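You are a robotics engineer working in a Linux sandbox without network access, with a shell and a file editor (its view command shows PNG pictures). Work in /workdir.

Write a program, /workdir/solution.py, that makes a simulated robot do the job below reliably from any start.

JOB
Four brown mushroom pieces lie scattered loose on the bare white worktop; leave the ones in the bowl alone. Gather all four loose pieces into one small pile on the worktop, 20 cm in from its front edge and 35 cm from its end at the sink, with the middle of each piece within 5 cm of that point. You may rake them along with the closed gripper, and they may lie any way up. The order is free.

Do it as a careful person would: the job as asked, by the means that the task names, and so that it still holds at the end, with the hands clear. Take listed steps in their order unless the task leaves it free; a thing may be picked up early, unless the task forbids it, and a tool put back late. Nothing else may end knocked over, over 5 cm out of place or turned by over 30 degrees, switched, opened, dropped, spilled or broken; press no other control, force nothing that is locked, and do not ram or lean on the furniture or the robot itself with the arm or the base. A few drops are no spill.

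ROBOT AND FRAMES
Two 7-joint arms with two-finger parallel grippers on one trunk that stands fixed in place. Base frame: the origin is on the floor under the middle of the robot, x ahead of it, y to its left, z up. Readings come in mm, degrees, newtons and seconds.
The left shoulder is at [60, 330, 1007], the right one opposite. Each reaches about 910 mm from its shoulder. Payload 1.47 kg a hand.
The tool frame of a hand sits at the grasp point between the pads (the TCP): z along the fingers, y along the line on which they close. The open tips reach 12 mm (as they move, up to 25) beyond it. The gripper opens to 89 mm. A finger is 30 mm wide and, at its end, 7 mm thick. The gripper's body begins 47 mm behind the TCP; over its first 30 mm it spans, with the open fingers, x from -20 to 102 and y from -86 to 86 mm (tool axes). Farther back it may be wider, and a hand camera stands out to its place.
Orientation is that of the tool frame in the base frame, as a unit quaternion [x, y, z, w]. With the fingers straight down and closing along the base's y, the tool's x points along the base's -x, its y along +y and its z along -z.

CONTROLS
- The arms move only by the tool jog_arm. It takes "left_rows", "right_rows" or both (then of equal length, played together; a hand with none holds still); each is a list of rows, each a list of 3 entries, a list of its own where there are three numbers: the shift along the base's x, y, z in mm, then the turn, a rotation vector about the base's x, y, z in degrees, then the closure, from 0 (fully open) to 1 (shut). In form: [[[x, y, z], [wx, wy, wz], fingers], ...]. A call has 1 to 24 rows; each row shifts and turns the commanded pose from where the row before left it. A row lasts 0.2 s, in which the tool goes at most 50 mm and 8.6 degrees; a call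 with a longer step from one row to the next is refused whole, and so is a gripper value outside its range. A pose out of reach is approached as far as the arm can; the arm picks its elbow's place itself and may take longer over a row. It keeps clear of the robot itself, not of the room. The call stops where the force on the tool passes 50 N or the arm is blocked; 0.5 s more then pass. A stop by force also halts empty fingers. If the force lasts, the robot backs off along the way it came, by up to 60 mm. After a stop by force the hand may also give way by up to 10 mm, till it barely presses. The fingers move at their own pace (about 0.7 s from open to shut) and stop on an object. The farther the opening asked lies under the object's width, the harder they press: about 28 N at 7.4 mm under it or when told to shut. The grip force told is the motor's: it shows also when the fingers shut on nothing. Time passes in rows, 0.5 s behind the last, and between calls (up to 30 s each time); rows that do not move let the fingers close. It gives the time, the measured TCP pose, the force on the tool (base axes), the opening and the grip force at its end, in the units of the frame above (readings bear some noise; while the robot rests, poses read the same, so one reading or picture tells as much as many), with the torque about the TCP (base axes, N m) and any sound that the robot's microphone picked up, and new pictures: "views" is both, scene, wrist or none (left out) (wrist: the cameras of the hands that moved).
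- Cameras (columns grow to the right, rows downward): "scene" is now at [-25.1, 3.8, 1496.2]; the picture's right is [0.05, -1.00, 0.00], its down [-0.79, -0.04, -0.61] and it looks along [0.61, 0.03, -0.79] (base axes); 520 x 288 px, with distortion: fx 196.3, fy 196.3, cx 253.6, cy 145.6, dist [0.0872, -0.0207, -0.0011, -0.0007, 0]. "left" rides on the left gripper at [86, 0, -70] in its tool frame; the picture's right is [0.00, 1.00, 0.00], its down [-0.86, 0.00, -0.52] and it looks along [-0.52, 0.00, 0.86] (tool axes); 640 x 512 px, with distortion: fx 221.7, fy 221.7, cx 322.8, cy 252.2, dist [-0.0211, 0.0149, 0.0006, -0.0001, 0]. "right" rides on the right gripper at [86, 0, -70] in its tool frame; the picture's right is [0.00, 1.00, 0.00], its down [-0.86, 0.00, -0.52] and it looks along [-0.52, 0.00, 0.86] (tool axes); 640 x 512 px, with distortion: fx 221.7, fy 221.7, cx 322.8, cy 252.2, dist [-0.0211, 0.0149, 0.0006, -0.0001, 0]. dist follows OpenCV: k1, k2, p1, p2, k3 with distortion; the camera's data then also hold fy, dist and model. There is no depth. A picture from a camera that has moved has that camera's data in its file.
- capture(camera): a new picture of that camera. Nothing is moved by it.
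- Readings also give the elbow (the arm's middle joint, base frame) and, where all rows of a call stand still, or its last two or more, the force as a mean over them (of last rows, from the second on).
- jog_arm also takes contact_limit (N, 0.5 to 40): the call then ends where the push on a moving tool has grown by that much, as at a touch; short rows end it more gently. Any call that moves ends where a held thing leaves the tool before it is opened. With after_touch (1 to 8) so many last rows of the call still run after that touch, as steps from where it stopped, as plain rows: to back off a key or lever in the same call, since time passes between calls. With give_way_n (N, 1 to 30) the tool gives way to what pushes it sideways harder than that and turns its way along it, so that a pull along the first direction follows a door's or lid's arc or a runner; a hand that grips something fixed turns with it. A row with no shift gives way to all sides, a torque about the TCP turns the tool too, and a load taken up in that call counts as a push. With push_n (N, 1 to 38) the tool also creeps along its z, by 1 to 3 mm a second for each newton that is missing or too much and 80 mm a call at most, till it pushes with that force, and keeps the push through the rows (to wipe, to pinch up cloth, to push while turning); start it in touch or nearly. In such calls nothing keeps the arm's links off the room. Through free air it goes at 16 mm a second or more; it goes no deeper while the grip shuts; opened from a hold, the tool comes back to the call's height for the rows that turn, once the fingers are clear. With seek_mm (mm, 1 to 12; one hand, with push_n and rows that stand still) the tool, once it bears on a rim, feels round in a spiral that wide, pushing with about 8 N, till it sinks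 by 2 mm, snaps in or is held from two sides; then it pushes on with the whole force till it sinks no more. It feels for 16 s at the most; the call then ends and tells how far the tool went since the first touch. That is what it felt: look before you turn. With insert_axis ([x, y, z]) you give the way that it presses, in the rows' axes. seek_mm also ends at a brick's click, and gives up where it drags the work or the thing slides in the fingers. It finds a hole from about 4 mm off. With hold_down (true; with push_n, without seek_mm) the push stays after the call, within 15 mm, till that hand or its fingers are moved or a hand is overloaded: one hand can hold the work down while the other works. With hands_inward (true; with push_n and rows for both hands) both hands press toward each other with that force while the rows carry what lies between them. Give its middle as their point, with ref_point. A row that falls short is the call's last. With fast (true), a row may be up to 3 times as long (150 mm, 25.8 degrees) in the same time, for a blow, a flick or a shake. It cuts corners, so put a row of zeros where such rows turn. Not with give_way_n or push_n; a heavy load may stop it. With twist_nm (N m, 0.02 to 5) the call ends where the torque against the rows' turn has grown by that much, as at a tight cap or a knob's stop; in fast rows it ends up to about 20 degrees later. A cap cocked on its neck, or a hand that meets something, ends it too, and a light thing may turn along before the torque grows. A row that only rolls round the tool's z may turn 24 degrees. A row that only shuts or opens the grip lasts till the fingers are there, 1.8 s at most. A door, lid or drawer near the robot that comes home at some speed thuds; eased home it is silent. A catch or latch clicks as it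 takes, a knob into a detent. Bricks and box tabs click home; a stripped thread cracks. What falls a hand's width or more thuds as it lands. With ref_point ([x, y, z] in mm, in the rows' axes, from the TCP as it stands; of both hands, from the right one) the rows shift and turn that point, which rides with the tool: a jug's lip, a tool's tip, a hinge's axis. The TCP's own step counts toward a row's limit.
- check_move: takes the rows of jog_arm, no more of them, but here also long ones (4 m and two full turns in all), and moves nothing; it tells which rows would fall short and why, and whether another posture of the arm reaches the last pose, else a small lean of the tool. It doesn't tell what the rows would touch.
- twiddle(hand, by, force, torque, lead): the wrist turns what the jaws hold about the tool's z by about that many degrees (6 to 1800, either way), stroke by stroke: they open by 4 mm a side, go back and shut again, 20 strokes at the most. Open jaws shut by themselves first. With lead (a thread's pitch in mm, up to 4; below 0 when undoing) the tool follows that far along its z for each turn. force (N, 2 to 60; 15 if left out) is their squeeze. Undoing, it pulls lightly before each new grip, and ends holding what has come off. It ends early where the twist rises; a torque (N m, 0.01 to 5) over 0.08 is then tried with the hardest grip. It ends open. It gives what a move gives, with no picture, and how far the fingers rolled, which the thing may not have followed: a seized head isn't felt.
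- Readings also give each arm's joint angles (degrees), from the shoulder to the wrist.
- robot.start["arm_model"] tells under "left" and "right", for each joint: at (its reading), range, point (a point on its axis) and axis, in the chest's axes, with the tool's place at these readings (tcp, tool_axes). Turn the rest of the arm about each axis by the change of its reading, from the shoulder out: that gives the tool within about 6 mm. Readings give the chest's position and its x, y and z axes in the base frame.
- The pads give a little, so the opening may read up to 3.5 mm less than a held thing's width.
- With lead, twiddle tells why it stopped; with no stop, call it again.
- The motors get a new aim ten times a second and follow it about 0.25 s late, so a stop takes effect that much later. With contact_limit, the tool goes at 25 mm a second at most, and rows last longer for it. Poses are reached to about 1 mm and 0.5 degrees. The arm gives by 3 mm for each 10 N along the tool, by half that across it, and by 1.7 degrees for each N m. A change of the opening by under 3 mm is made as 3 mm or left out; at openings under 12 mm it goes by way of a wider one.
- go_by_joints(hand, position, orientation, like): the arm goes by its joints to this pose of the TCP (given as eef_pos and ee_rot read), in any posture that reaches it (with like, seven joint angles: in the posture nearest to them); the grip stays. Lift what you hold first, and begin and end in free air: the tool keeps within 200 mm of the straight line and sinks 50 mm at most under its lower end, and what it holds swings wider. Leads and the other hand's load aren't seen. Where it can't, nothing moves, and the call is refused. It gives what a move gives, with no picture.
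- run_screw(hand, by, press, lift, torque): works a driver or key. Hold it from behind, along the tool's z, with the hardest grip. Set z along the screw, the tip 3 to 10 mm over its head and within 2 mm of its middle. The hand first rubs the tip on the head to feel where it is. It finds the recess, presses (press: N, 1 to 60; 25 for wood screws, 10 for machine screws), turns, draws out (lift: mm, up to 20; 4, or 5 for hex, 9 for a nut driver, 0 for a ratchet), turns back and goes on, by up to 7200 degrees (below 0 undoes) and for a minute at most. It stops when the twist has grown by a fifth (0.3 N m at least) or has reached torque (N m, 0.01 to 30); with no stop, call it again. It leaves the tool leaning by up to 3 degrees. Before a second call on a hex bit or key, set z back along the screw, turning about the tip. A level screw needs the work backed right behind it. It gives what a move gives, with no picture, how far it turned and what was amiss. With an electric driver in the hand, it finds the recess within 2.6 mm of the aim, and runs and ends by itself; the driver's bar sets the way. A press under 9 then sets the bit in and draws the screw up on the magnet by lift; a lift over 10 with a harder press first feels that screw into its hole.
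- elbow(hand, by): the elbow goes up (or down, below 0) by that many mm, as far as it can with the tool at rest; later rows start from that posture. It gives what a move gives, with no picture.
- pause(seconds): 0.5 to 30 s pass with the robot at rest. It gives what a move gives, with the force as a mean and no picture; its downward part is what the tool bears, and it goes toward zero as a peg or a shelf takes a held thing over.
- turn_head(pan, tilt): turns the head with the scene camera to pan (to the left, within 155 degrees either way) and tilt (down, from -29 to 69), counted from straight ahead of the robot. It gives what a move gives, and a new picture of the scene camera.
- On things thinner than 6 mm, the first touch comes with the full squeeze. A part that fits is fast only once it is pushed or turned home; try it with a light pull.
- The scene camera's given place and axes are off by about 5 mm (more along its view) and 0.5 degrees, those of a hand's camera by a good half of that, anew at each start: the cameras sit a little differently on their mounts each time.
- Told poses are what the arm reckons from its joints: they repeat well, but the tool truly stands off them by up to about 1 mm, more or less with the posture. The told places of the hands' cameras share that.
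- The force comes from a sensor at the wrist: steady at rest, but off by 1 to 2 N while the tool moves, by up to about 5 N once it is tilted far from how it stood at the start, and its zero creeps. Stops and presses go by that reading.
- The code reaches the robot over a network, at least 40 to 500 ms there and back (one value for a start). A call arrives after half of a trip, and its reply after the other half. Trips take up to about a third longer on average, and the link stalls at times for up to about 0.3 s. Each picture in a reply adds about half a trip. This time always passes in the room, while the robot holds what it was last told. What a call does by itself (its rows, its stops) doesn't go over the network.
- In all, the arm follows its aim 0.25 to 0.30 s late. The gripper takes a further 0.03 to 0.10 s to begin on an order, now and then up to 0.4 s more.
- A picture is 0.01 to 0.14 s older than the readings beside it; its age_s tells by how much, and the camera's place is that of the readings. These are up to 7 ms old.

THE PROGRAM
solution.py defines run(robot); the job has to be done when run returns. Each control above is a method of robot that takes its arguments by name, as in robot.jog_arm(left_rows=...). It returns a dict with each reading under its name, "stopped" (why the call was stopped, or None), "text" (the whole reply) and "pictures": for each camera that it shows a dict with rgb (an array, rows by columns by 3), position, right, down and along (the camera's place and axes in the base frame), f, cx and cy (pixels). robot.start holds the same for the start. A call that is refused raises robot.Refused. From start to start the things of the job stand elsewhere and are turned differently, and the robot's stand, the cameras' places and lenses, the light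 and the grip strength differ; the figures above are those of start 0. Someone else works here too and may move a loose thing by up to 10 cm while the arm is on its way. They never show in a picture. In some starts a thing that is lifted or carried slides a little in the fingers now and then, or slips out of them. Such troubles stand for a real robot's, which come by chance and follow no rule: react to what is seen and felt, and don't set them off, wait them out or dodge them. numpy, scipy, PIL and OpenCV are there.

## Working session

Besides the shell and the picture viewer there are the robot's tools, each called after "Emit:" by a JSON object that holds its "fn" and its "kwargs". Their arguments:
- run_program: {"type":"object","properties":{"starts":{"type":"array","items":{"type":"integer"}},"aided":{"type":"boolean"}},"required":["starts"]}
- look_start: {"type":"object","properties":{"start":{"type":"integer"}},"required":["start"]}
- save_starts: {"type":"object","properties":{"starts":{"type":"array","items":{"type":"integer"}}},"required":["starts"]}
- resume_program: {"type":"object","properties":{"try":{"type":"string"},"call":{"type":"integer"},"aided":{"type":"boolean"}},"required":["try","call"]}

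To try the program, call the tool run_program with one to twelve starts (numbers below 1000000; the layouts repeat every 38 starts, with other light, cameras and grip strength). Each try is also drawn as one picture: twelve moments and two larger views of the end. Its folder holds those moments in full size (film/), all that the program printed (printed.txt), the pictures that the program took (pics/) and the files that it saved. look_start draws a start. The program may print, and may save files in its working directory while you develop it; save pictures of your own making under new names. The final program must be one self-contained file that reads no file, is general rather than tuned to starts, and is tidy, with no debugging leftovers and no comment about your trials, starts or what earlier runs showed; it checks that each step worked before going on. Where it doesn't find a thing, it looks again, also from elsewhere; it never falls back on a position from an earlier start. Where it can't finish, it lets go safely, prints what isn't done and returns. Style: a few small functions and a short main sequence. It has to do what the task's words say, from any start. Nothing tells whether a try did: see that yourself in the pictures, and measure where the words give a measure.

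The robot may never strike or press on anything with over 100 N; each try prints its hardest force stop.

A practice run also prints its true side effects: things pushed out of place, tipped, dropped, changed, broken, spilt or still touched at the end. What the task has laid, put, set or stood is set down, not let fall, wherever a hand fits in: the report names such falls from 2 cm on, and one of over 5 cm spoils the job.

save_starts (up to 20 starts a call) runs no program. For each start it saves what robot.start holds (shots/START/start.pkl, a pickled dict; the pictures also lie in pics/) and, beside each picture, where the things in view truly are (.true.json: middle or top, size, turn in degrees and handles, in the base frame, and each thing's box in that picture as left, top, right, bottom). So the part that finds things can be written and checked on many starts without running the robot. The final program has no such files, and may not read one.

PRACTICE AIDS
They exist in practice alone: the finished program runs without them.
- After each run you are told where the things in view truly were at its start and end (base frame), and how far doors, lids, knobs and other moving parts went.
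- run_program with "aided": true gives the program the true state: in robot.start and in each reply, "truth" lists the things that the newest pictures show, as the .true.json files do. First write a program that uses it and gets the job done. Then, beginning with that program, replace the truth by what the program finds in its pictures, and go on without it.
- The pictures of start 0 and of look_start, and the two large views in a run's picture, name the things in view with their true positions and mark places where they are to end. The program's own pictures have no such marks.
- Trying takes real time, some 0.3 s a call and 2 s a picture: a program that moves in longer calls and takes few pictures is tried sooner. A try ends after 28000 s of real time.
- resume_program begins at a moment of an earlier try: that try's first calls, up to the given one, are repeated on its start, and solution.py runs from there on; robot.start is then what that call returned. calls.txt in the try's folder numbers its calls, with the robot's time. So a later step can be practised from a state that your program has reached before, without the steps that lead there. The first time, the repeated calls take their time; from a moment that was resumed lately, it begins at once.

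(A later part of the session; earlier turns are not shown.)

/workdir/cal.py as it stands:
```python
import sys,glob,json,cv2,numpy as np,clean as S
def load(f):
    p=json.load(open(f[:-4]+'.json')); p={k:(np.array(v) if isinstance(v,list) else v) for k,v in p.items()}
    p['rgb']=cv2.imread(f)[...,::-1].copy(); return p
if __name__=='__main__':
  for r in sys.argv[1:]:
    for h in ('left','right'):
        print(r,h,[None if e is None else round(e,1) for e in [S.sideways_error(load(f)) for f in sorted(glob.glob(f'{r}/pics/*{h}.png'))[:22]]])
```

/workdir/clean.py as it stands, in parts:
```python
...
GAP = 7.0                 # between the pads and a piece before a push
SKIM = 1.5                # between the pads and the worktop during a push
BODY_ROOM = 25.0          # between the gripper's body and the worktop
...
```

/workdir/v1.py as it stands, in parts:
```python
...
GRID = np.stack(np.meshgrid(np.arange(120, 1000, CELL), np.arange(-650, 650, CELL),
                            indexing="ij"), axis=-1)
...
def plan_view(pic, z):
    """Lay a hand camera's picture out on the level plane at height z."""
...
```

Emit:
{"fn": "run_program", "kwargs": {"starts": [19,20,21,25]}}

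```text
start 19: the program ran to its end; ended at 375 s after 210 calls; force stops 0; side effects: mushroom broken; mushroom broken; mushroom broken; mushroom broken; picture: runs/012_start19/film.png
truly, at the start (base frame, mm): mushroom piece middle [451.0, 101.0, 856.0], turned -92.0 degrees; right worktop top [645.0, -35.0, 850.0], turned -92.0 degrees; mushroom piece middle [436.0, -167.0, 856.0], turned 76.0 degrees; mushroom piece middle [612.0, 62.0, 856.0], turned 69.0 degrees; mushroom piece middle [592.0, -197.0, 855.0], turned 15.0 degrees; trivet middle [659.0, 194.0, 859.0], turned -92.0 degrees
truly, at the end (base frame, mm): mushroom piece middle [512.0, -56.0, 856.0], turned -67.0 degrees; right worktop top [645.0, -35.0, 850.0], turned -92.0 degrees; mushroom piece middle [523.0, -71.0, 856.0], turned 54.0 degrees; mushroom piece middle [543.0, -46.0, 854.0], turned 60.0 degrees; mushroom piece middle [547.0, -64.0, 854.0], turned 67.0 degrees; trivet middle [659.0, 194.0, 859.0], turned -92.0 degrees
truly, parts that move: right food cupboard door turns from 0 (shut) to 108 (open) degrees: 0 at the start, 0 to 0 on the way, 0 at the end; left food cupboard door turns from 0 (shut) to 108 (open) degrees: 0 at the start, 0 to 0 on the way, 0 at the end
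touch 1.3 top [529.2 -53.2] 849.3 [ 0.999 -0.042]
survey t=25 [([114.0, 231.0], 125, 161), ([121.0, 502.0], 122, 187), ([272.0, 208.0], 125, 170), ([282.0, 470.0], 99, 156)]
{'A': (30, 350), 'B': (170, 250), 'C': (398, 400), 'D': (400, 270)}
held 14.5
held 19.5
held 9.6
held 9.6
=== harness done
touch 1.8 top [529.1 -54.1] 849.8 [ 0.999 -0.045]
survey t=126 [([33.0, 354.0], 65, 174), ([168.0, 248.0], 62, 115), ([380.0, 401.0], 67, 196), ([402.0, 271.0], 79, 229)]
stroke right piece [168. 248.] way [0.34 0.94] end [193. 327.] lean 0 strain 0
hover [-1.  3.] touch -0.3 5/-0 2/0 2/0 1/-0 1/0 1/1 ok
survey t=167 [([33.0, 354.0], 65, 174), ([196.0, 329.0], 69, 30), ([380.0, 401.0], 66, 196), ([402.0, 271.0], 79, 229)]
stroke left piece [ 33. 354.] way [ 0.97 -0.24] end [139. 333.] lean 0 strain 0
hover [-10.  -3.] touch -0.3 4/-0 -0/-1 -1/-1 -1/-1 -1/-1 -1/-1 -0/-1 0/-1 ok
survey t=216 [([146.0, 328.0], 66, 67), ([196.0, 329.0], 71, 30), ([379.0, 401.0], 68, 196), ([402.0, 271.0], 82, 229)]
stroke right piece [146. 328.] way [0.94 0.33] end [178. 341.] lean 0 strain 0
hover [-3.  4.] touch -0.3 3/-1 2/2 1/1 ok
survey t=250 [([189.0, 337.0], 154, 30), ([379.0, 401.0], 68, 196), ([402.0, 271.0], 80, 229)]
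stroke left piece [379. 401.] way [-0.97 -0.23] end [223. 357.] lean 20 strain 99
hover [0. 0.] touch 0.4 7/1 -3/0 -4/2 -6/1 -3/1 -4/1 -5/1 -4/1 -6/1 -5/1 -5/1 ok
survey t=304 [([189.0, 337.0], 155, 30), ([221.0, 350.0], 60, 28), ([402.0, 271.0], 81, 229)]
stroke right piece [402. 271.] way [-0.91  0.41] end [222. 341.] lean 20 strain 168
hover [-3.  1.] touch 0.7 7/-1 3/-0 4/-1 4/-0 4/0 3/1 3/1 1/1 2/1 2/-1 3/-0 1/0 2/-6 ok
survey t=374 [([203.0, 342.0], 282, 29)]
Done: the four pieces lie in one pile at the goal.

start 20: the program ran to its end; ended at 316 s after 220 calls; force stops 0; side effects: mushroom broken; mushroom broken; mushroom broken; mushroom broken; picture: runs/012_start20/film.png
truly, at the start (base frame, mm): mushroom piece middle [483.0, 102.0, 856.0], turned -87.0 degrees; right worktop top [678.0, -21.0, 850.0], turned -92.0 degrees; mushroom piece middle [457.0, -199.0, 856.0], turned 129.0 degrees; mushroom piece middle [676.0, 42.0, 856.0], turned -157.0 degrees; mushroom piece middle [660.0, -225.0, 855.0], turned -126.0 degrees; trivet middle [691.0, 208.0, 859.0], turned -92.0 degrees
truly, at the end (base frame, mm): mushroom piece middle [548.0, -22.0, 856.0], turned -147.0 degrees; right worktop top [678.0, -21.0, 850.0], turned -92.0 degrees; mushroom piece middle [550.0, -55.0, 856.0], turned 140.0 degrees; mushroom piece middle [564.0, -31.0, 854.0], turned 89.0 degrees; mushroom piece middle [579.0, -29.0, 855.0], turned 28.0 degrees; trivet middle [691.0, 208.0, 859.0], turned -92.0 degrees
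truly, parts that move: right food cupboard door turns from 0 (shut) to 108 (open) degrees: 0 at the start, 0 to 0 on the way, 0 at the end; left food cupboard door turns from 0 (shut) to 108 (open) degrees: 0 at the start, 0 to 0 on the way, 0 at the end
touch 1.8 top [557.1 -34.5] 850.8 [ 0.999 -0.035]
survey t=24 [([104.0, 182.0], 121, 203), ([119.0, 486.0], 122, 173), ([307.0, 163.0], 173, 231), ([313.0, 433.0], 96, 150)]
{'A': (30, 350), 'B': (170, 250), 'C': (398, 400), 'D': (400, 270)}
held 9.2
held 0.0
held 13.5
held 9.6
=== harness done
touch 1.6 top [557.1 -35.5] 850.6 [ 0.999 -0.035]
survey t=107 [([126.0, 478.0], 110, 161), ([177.0, 250.0], 65, 110), ([361.0, 410.0], 54, 182), ([389.0, 238.0], 85, 234)]
stroke left piece [126. 478.] way [ 0.47 -0.88] end [188. 371.] lean 0 strain 0
hover [ 2. -0.] touch -1.1 4/1 3/-2 3/-3 3/-2 4/-1 3/-1 3/-0 3/-1 STOP left {'step': 10, 'contact_limit': 3.5} stopped in row 4 (left hand): the force on the tool changed by as much as was asked; the commanded pose now lies on the row's line, as far along as the tool got [527.4  15.9 874.6] [531.   11.9 876. ]
FAILED stroke
survey t=144 [([177.0, 250.0], 62, 110), ([181.0, 377.0], 131, 44), ([363.0, 410.0], 56, 183), ([390.0, 238.0], 88, 236)]
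stroke right piece [177. 250.] way [0.26 0.97] end [195. 327.] lean 0 strain 0
hover [2. 4.] touch 0.2 4/-2 7/-1 6/-1 5/-1 6/-0 ok
survey t=175 [([180.0, 377.0], 127, 44), ([193.0, 327.0], 85, 32), ([361.0, 410.0], 55, 182), ([389.0, 238.0], 86, 234)]
stroke left piece [180. 377.] way [ 0.57 -0.82] end [186. 369.] lean 0 strain 0
hover [ 4. -3.] touch -0.9 3/1 ok
survey t=196 [([191.0, 362.0], 120, 26), ([193.0, 328.0], 92, 31), ([361.0, 410.0], 54, 182), ([389.0, 239.0], 90, 234)]
stroke left piece [361. 410.] way [-0.95 -0.32] end [222. 358.] lean 20 strain 48
hover [1. 0.] touch -0.1 3/1 4/-3 -2/-0 -1/0 -1/-0 -3/1 -2/-0 -1/-0 -3/1 -2/0 ok
survey t=237 [([191.0, 362.0], 119, 26), ([193.0, 328.0], 90, 31), ([220.0, 353.0], 73, 27), ([390.0, 238.0], 88, 234)]
stroke right piece [390. 238.] way [-0.3   0.95] end [354. 338.] lean 40 strain 36
hover [1. 1.] touch 0.2 6/-0 7/-0 7/0 5/-1 6/-1 4/-1 4/-1 6/-1 ok
survey t=272 [([191.0, 362.0], 113, 25), ([192.0, 327.0], 83, 32), ([219.0, 353.0], 70, 27), ([351.0, 342.0], 59, 162)]
stroke right piece [351. 342.] way [-1.    0.09] end [224. 349.] lean 20 strain 5
hover [2. 2.] touch 2.3 3/0 3/-1 1/-2 1/-3 1/-4 -0/-3 -0/-3 1/-3 -0/-4 ok
survey t=316 [([202.0, 358.0], 256, 29), ([193.0, 328.0], 76, 30)]
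Done: the four pieces lie in one pile at the goal.

start 21: the program ran to its end; ended at 485 s after 280 calls; force stops 0; side effects: mushroom broken; mushroom broken; mushroom broken; mushroom broken; picture: runs/012_start21/film.png
truly, at the start (base frame, mm): mushroom piece middle [426.0, 100.0, 856.0], turned 153.0 degrees; right worktop top [636.0, 25.0, 850.0], turned -86.0 degrees; mushroom piece middle [460.0, -161.0, 856.0], turned 60.0 degrees; mushroom piece middle [601.0, 47.0, 856.0], turned 17.0 degrees; mushroom piece middle [645.0, -120.0, 855.0], turned 104.0 degrees; trivet middle [623.0, 255.0, 859.0], turned -86.0 degrees
truly, at the end (base frame, mm): mushroom piece middle [523.0, 14.0, 856.0], turned 154.0 degrees; right worktop top [636.0, 25.0, 850.0], turned -86.0 degrees; mushroom piece middle [511.0, -20.0, 856.0], turned 67.0 degrees; mushroom piece middle [517.0, 9.0, 855.0], turned -21.0 degrees; mushroom piece middle [528.0, -22.0, 855.0], turned 138.0 degrees; trivet middle [623.0, 270.0, 859.0], turned -85.0 degrees
truly, parts that move: right food cupboard door turns from 0 (shut) to 108 (open) degrees: 0 at the start, 0 to 0 on the way, 0 at the end; left food cupboard door turns from 0 (shut) to 108 (open) degrees: 0 at the start, 0 to 0 on the way, 0 at the end; right ring key slides from 0 (shut) to 2 (open) mm: -0 at the start, -0 to -0 on the way, -0 at the end
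 0.08 ]
survey t=26 [([118.0, 460.0], 127, 154), ([131.0, 198.0], 126, 183), ([288.0, 394.0], 106, 109), ([317.0, 224.0], 120, 187)]
{'A': (215, 585), 'B': (100, 70), 'C': (330, 492), 'D': (330, 80)}
held 7.3
held 14.5
held 8.2
held 12.9
=== harness done
touch 0.4 top [516.1  -5.6] 849.4 [0.997 0.08 ]
survey t=128 [([99.0, 69.0], 71, 308), ([223.0, 583.0], 64, 238), ([328.0, 490.0], 84, 202), ([334.0, 77.0], 109, 319)]
stroke right piece [99. 69.] way [0.26 0.97] end [192. 327.] lean 0 strain 0
hover [1. 3.] touch 0.0 4/-0 3/-1 3/-0 2/-1 3/-0 STOP right {'step': 10, 'contact_limit': 3.5} stopped in row 4 (right hand): the force on the tool changed by as much as was asked; the commanded pose now lies on the row's line, as far along as the tool got [ 451.1 -251.4  874.8] [ 453.8 -244.3  875.9]
FAILED stroke
survey t=164 [([124.0, 133.0], 62, 238), ([223.0, 583.0], 58, 238), ([328.0, 490.0], 83, 201), ([334.0, 77.0], 106, 318)]
stroke right piece [124. 133.] way [0.25 0.97] end [192. 327.] lean 0 strain 0
hover [1. 2.] touch 0.4 4/-1 2/-1 2/-0 2/-1 2/-0 3/-1 2/-1 2/-1 3/-1 3/-1 2/-2 2/-2 2/-2 3/-3 ok
survey t=229 [([195.0, 329.0], 67, 30), ([223.0, 583.0], 61, 238), ([328.0, 490.0], 83, 201), ([334.0, 77.0], 107, 318)]
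stroke right piece [334.  77.] way [-0.51  0.86] end [211. 328.] lean 10 strain 4
hover [-6.  7.] touch 0.1 5/-1 4/-0 3/1 3/-0 3/-0 3/0 3/-0 4/0 4/-1 3/-0 3/-0 4/-0 4/-0 3/-0 2/0 3/-1 3/0 3/2 ok
survey t=304 [([199.0, 332.0], 134, 30), ([224.0, 583.0], 59, 238), ([327.0, 490.0], 84, 200)]
stroke left piece [327. 490.] way [-0.85 -0.53] end [228. 438.] lean 10 strain 0
hover [-1.  1.] touch 0.4 3/0 2/-1 1/-1 1/-1 0/-1 1/-2 1/-2 1/-3 ok
survey t=347 [([199.0, 332.0], 132, 30), ([223.0, 583.0], 63, 238), ([221.0, 439.0], 54, 100)]
stroke left piece [221. 439.] way [-0.15 -0.99] end [205. 373.] lean 0 strain 0
hover [ 1. -2.] touch 0.1 3/0 5/1 2/1 3/1 3/1 ok
survey t=382 [([199.0, 332.0], 135, 30), ([223.0, 584.0], 60, 238), ([205.0, 370.0], 58, 28)]
stroke left piece [223. 584.] way [ 0.32 -0.95] end [260. 440.] lean 0 strain 0
hover [ 2. -1.] touch -0.1 3/-0 2/0 2/0 1/-0 1/-0 1/-1 2/0 3/-0 1/-1 2/-1 ok
survey t=434 [([199.0, 332.0], 133, 30), ([206.0, 370.0], 58, 28), ([258.0, 436.0], 94, 116)]
stroke left piece [258. 436.] way [-0.49 -0.87] end [213. 370.] lean 0 strain 0
hover [ 1. -1.] touch 0.1 4/0 1/-1 2/0 2/-1 3/-0 2/-2 ok
survey t=483 [([200.0, 333.0], 125, 28), ([204.0, 366.0], 159, 30)]
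Done: the four pieces lie in one pile at the goal.

start 25: the program ran to its end; ended at 416 s after 286 calls; force stops 0; side effects: mushroom broken; mushroom broken; mushroom broken; mushroom broken; picture: runs/012_start25/film.png
truly, at the start (base frame, mm): mushroom piece middle [458.0, 180.0, 856.0], turned -169.0 degrees; right worktop top [661.0, 87.0, 850.0], turned -87.0 degrees; mushroom piece middle [454.0, -91.0, 856.0], turned 59.0 degrees; mushroom piece middle [658.0, 120.0, 856.0], turned 99.0 degrees; mushroom piece middle [681.0, -108.0, 855.0], turned 115.0 degrees; trivet middle [655.0, 317.0, 859.0], turned -87.0 degrees
truly, at the end (base frame, mm): mushroom piece middle [543.0, 85.0, 856.0], turned 180.0 degrees; right worktop top [661.0, 87.0, 850.0], turned -87.0 degrees; mushroom piece middle [542.0, 46.0, 856.0], turned 60.0 degrees; mushroom piece middle [550.0, 75.0, 856.0], turned 79.0 degrees; mushroom piece middle [561.0, 45.0, 855.0], turned 146.0 degrees; trivet middle [655.0, 335.0, 859.0], turned -87.0 degrees
truly, parts that move: right food cupboard door turns from 0 (shut) to 108 (open) degrees: 0 at the start, 0 to 0 on the way, 0 at the end; left food cupboard door turns from 0 (shut) to 108 (open) degrees: 0 at the start, 0 to 0 on the way, 0 at the end; right ring key slides from 0 (shut) to 2 (open) mm: -0 at the start, -0 to -0 on the way, -0 at the end
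touch -3.9 top [547.6  61.8] 849.1 [0.999 0.049]
survey t=24 [([120.0, 474.0], 124, 158), ([101.0, 202.0], 121, 192), ([313.0, 404.0], 101, 135), ([327.0, 177.0], 158, 233)]
{'A': (215, 585), 'B': (100, 70), 'C': (330, 492), 'D': (330, 80)}
held 7.6
held 13.2
held 10.4
held 12.0
=== harness done
touch -4.8 top [547.6  62.8] 849.2 [0.999 0.049]
survey t=116 [([99.0, 72.0], 64, 305), ([230.0, 578.0], 103, 243), ([334.0, 490.0], 74, 205), ([328.0, 75.0], 112, 318)]
stroke right piece [99. 72.] way [0.29 0.96] end [192. 327.] lean 0 strain 0
hover [-1. -3.] touch 0.0 6/-0 2/-0 3/0 1/-1 2/0 3/-0 1/-1 2/-0 3/-0 2/-0 2/-1 2/-0 2/-1 2/-0 2/-1 2/-1 1/-1 3/-2 ok
survey t=178 [([198.0, 331.0], 68, 27), ([229.0, 577.0], 88, 241), ([334.0, 491.0], 72, 205), ([328.0, 75.0], 110, 318)]
stroke right piece [328.  75.] way [-0.47  0.88] end [210. 328.] lean 10 strain 0
hover [-3.  5.] touch -0.6 7/-0 3/-1 2/0 2/-0 1/-1 1/-0 2/-0 1/-1 2/-1 0/0 2/-1 1/-1 1/-0 1/-1 1/-1 1/-1 2/-2 2/-2 ok
survey t=240 [([204.0, 332.0], 130, 30), ([229.0, 577.0], 87, 241), ([334.0, 491.0], 74, 205)]
stroke left piece [334. 491.] way [-0.87 -0.49] end [230. 439.] lean 10 strain 5
hover [-4.  1.] touch 0.7 8/-1 3/0 3/0 3/-1 1/0 4/-0 3/1 3/1 ok
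survey t=276 [([205.0, 332.0], 131, 30), ([228.0, 581.0], 85, 245), ([225.0, 436.0], 49, 96)]
stroke left piece [225. 436.] way [-0.23 -0.97] end [207. 373.] lean 0 strain 0
hover [-1.  1.] touch 0.1 7/0 4/-1 4/-0 5/-1 4/-1 ok
survey t=305 [([204.0, 332.0], 132, 30), ([229.0, 581.0], 95, 245), ([205.0, 371.0], 56, 30)]
stroke left piece [229. 581.] way [ 0.58 -0.81] end [289. 488.] lean 0 strain 0
hover [-8. -0.] touch 0.0 7/-1 3/-2 2/-2 0/-2 2/-2 2/-2 2/-4 1/-4 ok
survey t=345 [([205.0, 332.0], 127, 30), ([205.0, 371.0], 50, 28), ([283.0, 482.0], 83, 170)]
stroke left piece [283. 482.] way [-0.76 -0.65] end [214. 428.] lean 0 strain 2
hover [3. 1.] touch 0.1 7/-0 4/-1 2/-2 2/0 1/-0 2/-0 1/-1 ok
survey t=378 [([205.0, 332.0], 130, 30), ([205.0, 371.0], 53, 28), ([212.0, 429.0], 60, 91)]
stroke left piece [212. 429.] way [-0.1  -0.99] end [204. 374.] lean 0 strain 0
hover [-1.  2.] touch 0.1 7/-1 6/1 2/-1 0/-3 0/-2 ok
survey t=416 [([201.0, 369.0], 127, 32), ([205.0, 335.0], 157, 30)]
The pile is not finished: not all four pieces could be seen in it
```

```bash
cd /workdir && cat > z5.py <<'E'
import sys,glob,cv2,numpy as np,clean as S
from cal import load
for run,cx in (('runs/012_start21',623),('runs/012_start25',655)):
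    out=[]
    for f in sorted(glob.glob(run+'/pics/*right.png'))[1:]:
        p=load(f)
        if p['position'][2]<1200: continue
        v=S.plan_view(p,866.)
        i=int((cx-120)/2); row=v.light[i-18:i-12].mean(0); ys=S.GRID[i,:,1]
        k=np.flatnonzero((row<0.5)&(ys>140))
        out.append((f.split('/')[-1][:3],int(ys[k[0]])))
    print(run,out)
E
python z5.py; awk '$2>92 && $2<106' runs/012_start21/calls.txt | head -12
```

```text
runs/012_start21 [('004', 162), ('016', 162), ('030', 162), ('044', 160), ('058', 176), ('073', 176), ('077', 178), ('089', 176), ('113', 178), ('156', 176), ('207', 178), ('235', 178), ('257', 178), ('290', 178), ('313', 178), ('322', 176)]
runs/012_start25 [('004', 224), ('016', 226), ('030', 226), ('043', 224), ('057', 242), ('071', 242), ('075', 244), ('087', 242), ('140', 244), ('191', 242), ('219', 242), ('241', 242), ('270', 188), ('295', 242), ('317', 242), ('325', 244)]
51 93.3 s jog_arm
52 95.1 s jog_arm
53 96.6 s jog_arm
54 98.6 s jog_arm
55 101.3 s jog_arm
56 101.9 s capture
57 102.5 s capture
58 104.0 s jog_arm
59 105.1 s jog_arm
60 105.5 s capture
```

```bash
cd /workdir && sed -i 's/^SKIM = 1.5 /SKIM = 2.0 /' clean.py && cat clean.py tail.py > solution.py && sed -n 222,510p clean.py
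```

```text
    def __init__(self, robot):
        self.robot, self.now = robot, robot.start
        self.camera_error = {}

    def pose(self, hand):
        return (np.array(self.now[hand + "_eef_pos"]),
                Rotation.from_quat(self.now[hand + "_ee_rot"]))

    def rows(self, hand, points, rot, step, turn_step=8.0):
        here, now = self.pose(hand)
        turn, rows = (rot * now.inv()).as_rotvec(degrees=True), []
        for point in points:
            count = int(max(distance(point, here) / step, distance(turn, 0) / turn_step)) + 1
            rows += [[((point - here) / count).tolist(), (turn / count).tolist(), 1.0]] * count
            here, turn = point, np.zeros(3)
        return rows

    def can_reach(self, hand, points, rot):
        rows = self.rows(hand, points, rot, np.inf, np.inf)
        return "every row is in reach" in self.robot.check_move(**{hand + "_rows": rows})["text"]

    def move(self, hand, points, rot, step=40.0, **options):
        """Take the TCP through the points; tell whether it got there unstopped."""
        rows = self.rows(hand, points, rot, step)
        for first in range(0, len(rows), 24):
            self.now = self.robot.jog_arm(**{hand + "_rows": rows[first:first + 24]},
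                                          views="none", **options)
            if self.now["stopped"]:
                return False
        return distance(self.pose(hand)[0], points[-1]) < 5

    def withdraw(self, hand, top_z):
        """Draw a hand that is near the worktop back along its fingers."""
        here, rot = self.pose(hand)
        axis = rot.apply(UP)
        length = APPROACH + (here[2] - top_z) / axis[2] + TIP_LENGTH
        if length > 10:
            self.move(hand, [here - length * axis], rot, step=20)

    def picture(self, hand):
        pic = dict(self.robot.capture(camera=hand)["pictures"][hand])
        if self.camera_error.get(hand) is None:
            self.camera_error[hand] = sideways_error(pic)
        pic["position"] = pic["position"] + (self.camera_error[hand] or 0) * pic["right"]
        return pic


def tcp_for(stroke, place, z):
    """The TCP that puts the pads' leading side at this place, their tip at height z."""
    pads, side = stroke.rot.apply(PADS), across(stroke.way)
    nose = (pads[:, :2] @ stroke.way).max() * stroke.way + (pads[:2, :2] @ side).mean() * side
    return np.append(place - nose, z - pads[:, 2].min())


def drawn_back(tcp, rot, length=APPROACH):
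    return tcp - length * rot.apply(UP)


def look(arms, centre, lookout):
    """Hold both hands high over the worktop and return their cameras' pictures."""
    for hand, side in SIDES.items():
        spot = centre + np.array(lookout) * (1, side, 1)
        if distance(arms.pose(hand)[0], spot) > 5:
            arms.move(hand, [spot], DOWN)
    return [arms.picture(hand) for hand in SIDES]


def touch_down(arms, hand, tcp, rot, doubt):
    """Lower the tips lightly on to the worktop, due at this TCP; return the height error."""
    slow_from = drawn_back(tcp, rot, doubt + 2 * HALF_HEIGHT)
    if arms.move(hand, [slow_from], rot, step=4.5, contact_limit=3):
        arms.move(hand, [drawn_back(tcp, rot, -doubt)], rot, step=1.2, contact_limit=3)
    return arms.pose(hand)[0][2] - tcp[2]


def feel_height(arms, top, taken):
    """Touch a bare spot near the goal and return the worktop's height there."""
    spots = [top.goal + np.array([-back, along]) @ top.axes
             for back in (40, 90, 140) for along in (0, -50, 50)]
    spot = max(spots, key=lambda s: distance(taken, s).min())
    hand = "left" if spot[1] > 0 else "right"
    tcp = np.append(spot, top.z + TIP_LENGTH)
    if not arms.move(hand, [drawn_back(tcp, DOWN)], DOWN):
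        return None
    error = touch_down(arms, hand, tcp, DOWN, doubt=20)
    arms.withdraw(hand, top.z)
    return top.z + error if abs(error) < 19 else None


def find_top(arms):
    """Locate the worktop and the goal on it, from other lookouts if need be."""
    for lookout in LOOKOUTS:
        pics = look(arms, AHEAD, lookout)
        z = height_by_stereo([plan_view(pic, AHEAD[2]) for pic in pics])
        top = z and fit_top(pics, z)
        if not top:
            continue
        pieces, things = read_top(pics, top)
        z = pieces and feel_height(arms, top, np.vstack(pieces + [things]))
        top = z and fit_top(pics, z)
        if top:
            return top
    raise GiveUp("the worktop's edges and height were not found")


def astray(pieces, top):
    return [patch for patch in pieces if distance(patch, top.goal).max() > PILE_RADIUS]


def survey(arms, top):
    """Look over the worktop, from one lookout after another till a piece is seen astray."""
    pics = []
    for lookout in LOOKOUTS:
        pics += look(arms, np.append(top.goal, top.z), lookout)
        pieces, things = read_top(pics, top)
        if astray(pieces, top):
            break
    return pieces, things


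# ---------------------------------------------------------------- planning

def outer_piece(patch, goal):
    """Of a patch, which may be several pieces, the piece farthest from the goal."""
    return patch[distance(patch, patch[distance(patch, goal).argmax()]) < PIECE_LENGTH]


def wrist_distance(hand, tcp, rot):
    axis = rot.apply(UP)
    arm = tcp - WRIST_BACK * axis - SHOULDER * (1, SIDES[hand], 1)
    return np.hypot(arm @ axis, distance(np.cross(arm, axis), 0) - WRIST_ASIDE)


def holds(heading, place):
    """Ways to hold a hand camera first: upright, or leaning toward its shoulder."""
    for hand, side in SIDES.items():
        yaw = (side * (heading - 180) + 15) % 360 - 15
        inward = SHOULDER[:2] * (1, side) - place
        axis = np.append(across(inward), 0) / distance(inward, 0)
        for lean in (0, 10, 20, 30, 40) if yaw <= 175 else ():
            yield hand, lean, (Rotation.from_rotvec(lean * axis, degrees=True)
                               * Rotation.from_euler("z", side * yaw, degrees=True) * DOWN)


def strain(stroke, top):
    """The cost of reaching far, now and for the next stroke; inf where the hand can't go."""
    tcps = [tcp_for(stroke, place, top.z) for place in (stroke.start, stroke.end)]
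    stretch = max(wrist_distance(stroke.hand, point, stroke.rot)
                  for tcp in tcps for point in (tcp, drawn_back(tcp, stroke.rot)))
    body = np.vstack([tcp + stroke.rot.apply(BODY) for tcp in tcps])
    if stretch > WRIST_REACH or body[:, 2].min() < top.z + BODY_ROOM:
        return np.inf
    depths = np.array([on_top(top, body[:, :2])[:, 0].max(),
                       on_top(top, stroke.end)[0] + PIECE_LENGTH])
    return 0.3 * max(0, stretch - 560) + 3 * np.maximum(0, depths - FREE_DEPTH).sum()


def crowding(tree, start, way, length, half_width):
    """How far, at the worst, things intrude on the margin round this rectangle."""
    points = [start + a * way + b * across(way)
              for a in np.linspace(0, length, int(abs(length) / 5) + 2)
              for b in np.linspace(-half_width, half_width, 7)]
    return max(0.0, 12 - tree.query(points)[0].min())


def strokes_for(piece, others, things, top):
    """Straight strokes, with costs, that bring a piece to the goal or out of a tight spot."""
    centre = piece.mean(axis=0)
    to_goal = top.goal - centre
    everything, fixed = cKDTree(np.vstack([others, things])), cKDTree(things)
    for turn in range(-100, 101, 10):
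        heading = np.degrees(np.arctan2(to_goal[1], to_goal[0])) + turn
        way = unit(heading)
        rear = centre + way * ((piece - centre) @ way).min()
        start = rear - GAP * way
        end = rear + way * max(40, 0.7 * to_goal @ way) if turn else top.goal - STOP_SHORT * way
        if not in_work_area(top, end + PIECE_LENGTH * way):
            continue
        cost = (abs(turn) + 20 * bool(turn)
                + 12 * crowding(everything, start, way, -30, 10)
                + 4 * crowding(fixed, start, way, distance(end, start) + 20, 12))
        for hand, lean, rot in holds(heading, start):
            stroke = Stroke(hand, rot, way, start, end, centre)
            yield cost + 0.03 * lean ** 2 + strain(stroke, top), stroke


def choose_stroke(arms, top, pieces, things, failed):
    """The easiest stroke that an arm can make for a piece astray, unlike any that failed."""
    options, cells = [], np.vstack(pieces)
    for patch in astray(pieces, top):
        piece = outer_piece(patch, top.goal)
        others = cells[cKDTree(piece).query(cells)[0] > 0]
        options += strokes_for(piece, others, things, top)
    options = [(cost, stroke) for cost, stroke in options if cost < np.inf
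               and all(distance(stroke.start, other.start) > GAP for other in failed)]
    for _, stroke in sorted(options, key=lambda option: option[0])[:40]:
        first, last = (tcp_for(stroke, place, top.z) for place in (stroke.start, stroke.end))
        path = [drawn_back(first, stroke.rot), first, last, drawn_back(last, stroke.rot)]
        if arms.can_reach(stroke.hand, path, stroke.rot):
            return stroke
    raise GiveUp("no arm gets behind the pieces that are left")


# ---------------------------------------------------------------- raking

def rear_of_piece(arms, top, stroke, expected):
    """Look closely: the place for the tips right behind the piece, None if it is gone."""
    cells = GRID[brown_cells(plan_view(arms.picture(stroke.hand), top.z + HALF_HEIGHT))]
    cells = cells[distance(cells, expected) < 26]
    if len(cells) * CELL ** 2 < 80:
        return None
    ahead, side = cells @ stroke.way, across(stroke.way)
    return ahead.min() * stroke.way + (cells[ahead < ahead.min() + 24] @ side).mean() * side


def push(arms, top, stroke, tips, z):
    """Push in short steps, backing off after each to see the piece and get behind it.

    Return whether the piece came along to the stroke's end.
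    """
    way, side = stroke.way, across(stroke.way)
    while (stroke.end - tips) @ way > GAP + 2:
        rear = rear_of_piece(arms, top, stroke, tips + (GAP + 12) * way)
        if rear is None:
            return False
        tips = tips + side * ((rear - tips) @ side)
        left = stroke.end - tips
        slant = np.clip(left @ side / max(left @ way, 30), -0.25, 0.25)
        front = tips + min(GAP + STEP, left @ way) * (way + slant * side)
        path = [tips, front, front - GAP * way]
        if not arms.move(stroke.hand, [tcp_for(stroke, p, z) for p in path], stroke.rot,
                         step=10, contact_limit=3.5):
            return False
        tips = path[-1]
    return True


def rake(arms, top, stroke):
    """Make one stroke; return False if the hand was hindered or the piece stayed behind."""
    hand, rot = stroke.hand, stroke.rot
    if not arms.move(hand, [drawn_back(tcp_for(stroke, stroke.start, top.z), rot)], rot):
        return False
    rear = rear_of_piece(arms, top, stroke, stroke.centre)
    if rear is None or distance(rear - GAP * stroke.way, stroke.start) > 20:
        return False
    tips = rear - GAP * stroke.way
    error = touch_down(arms, hand, tcp_for(stroke, tips, top.z), rot, doubt=5)
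    z = top.z + SKIM + (error if error > -3.5 else 0)
    done = (error < 3 and arms.move(hand, [tcp_for(stroke, tips, z)], rot)
            and push(arms, top, stroke, tips, z))
    arms.withdraw(hand, top.z)
    return done


def gather(arms, top):
    """Rake and look by turns till every piece is seen to lie in the pile."""
    pieces, things = survey(arms, top)
    full_area, failed = np.inf, []
    for _ in range(MOST_STROKES):
        if len(pieces) == PIECES:
            full_area = min(full_area, sum(map(len, pieces)))
        if not astray(pieces, top):
            break
        stroke = choose_stroke(arms, top, pieces, things, failed)
        if not rake(arms, top, stroke):
            failed.append(stroke)
        pieces, things = survey(arms, top)
    if astray(pieces, top):
        raise GiveUp("some piece still lies outside the pile")
    if sum(map(len, pieces)) < 0.9 * full_area:
        raise GiveUp("not all four pieces could be seen in it")


def run(robot):
    arms = Arms(robot)
    try:
        gather(arms, find_top(arms))
        print("Done: the four pieces lie in one pile at the goal.")
    except (GiveUp, robot.Refused) as reason:
        print("The pile is not finished:", reason)
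        for hand in SIDES:
            arms.withdraw(hand, AHEAD[2])
```

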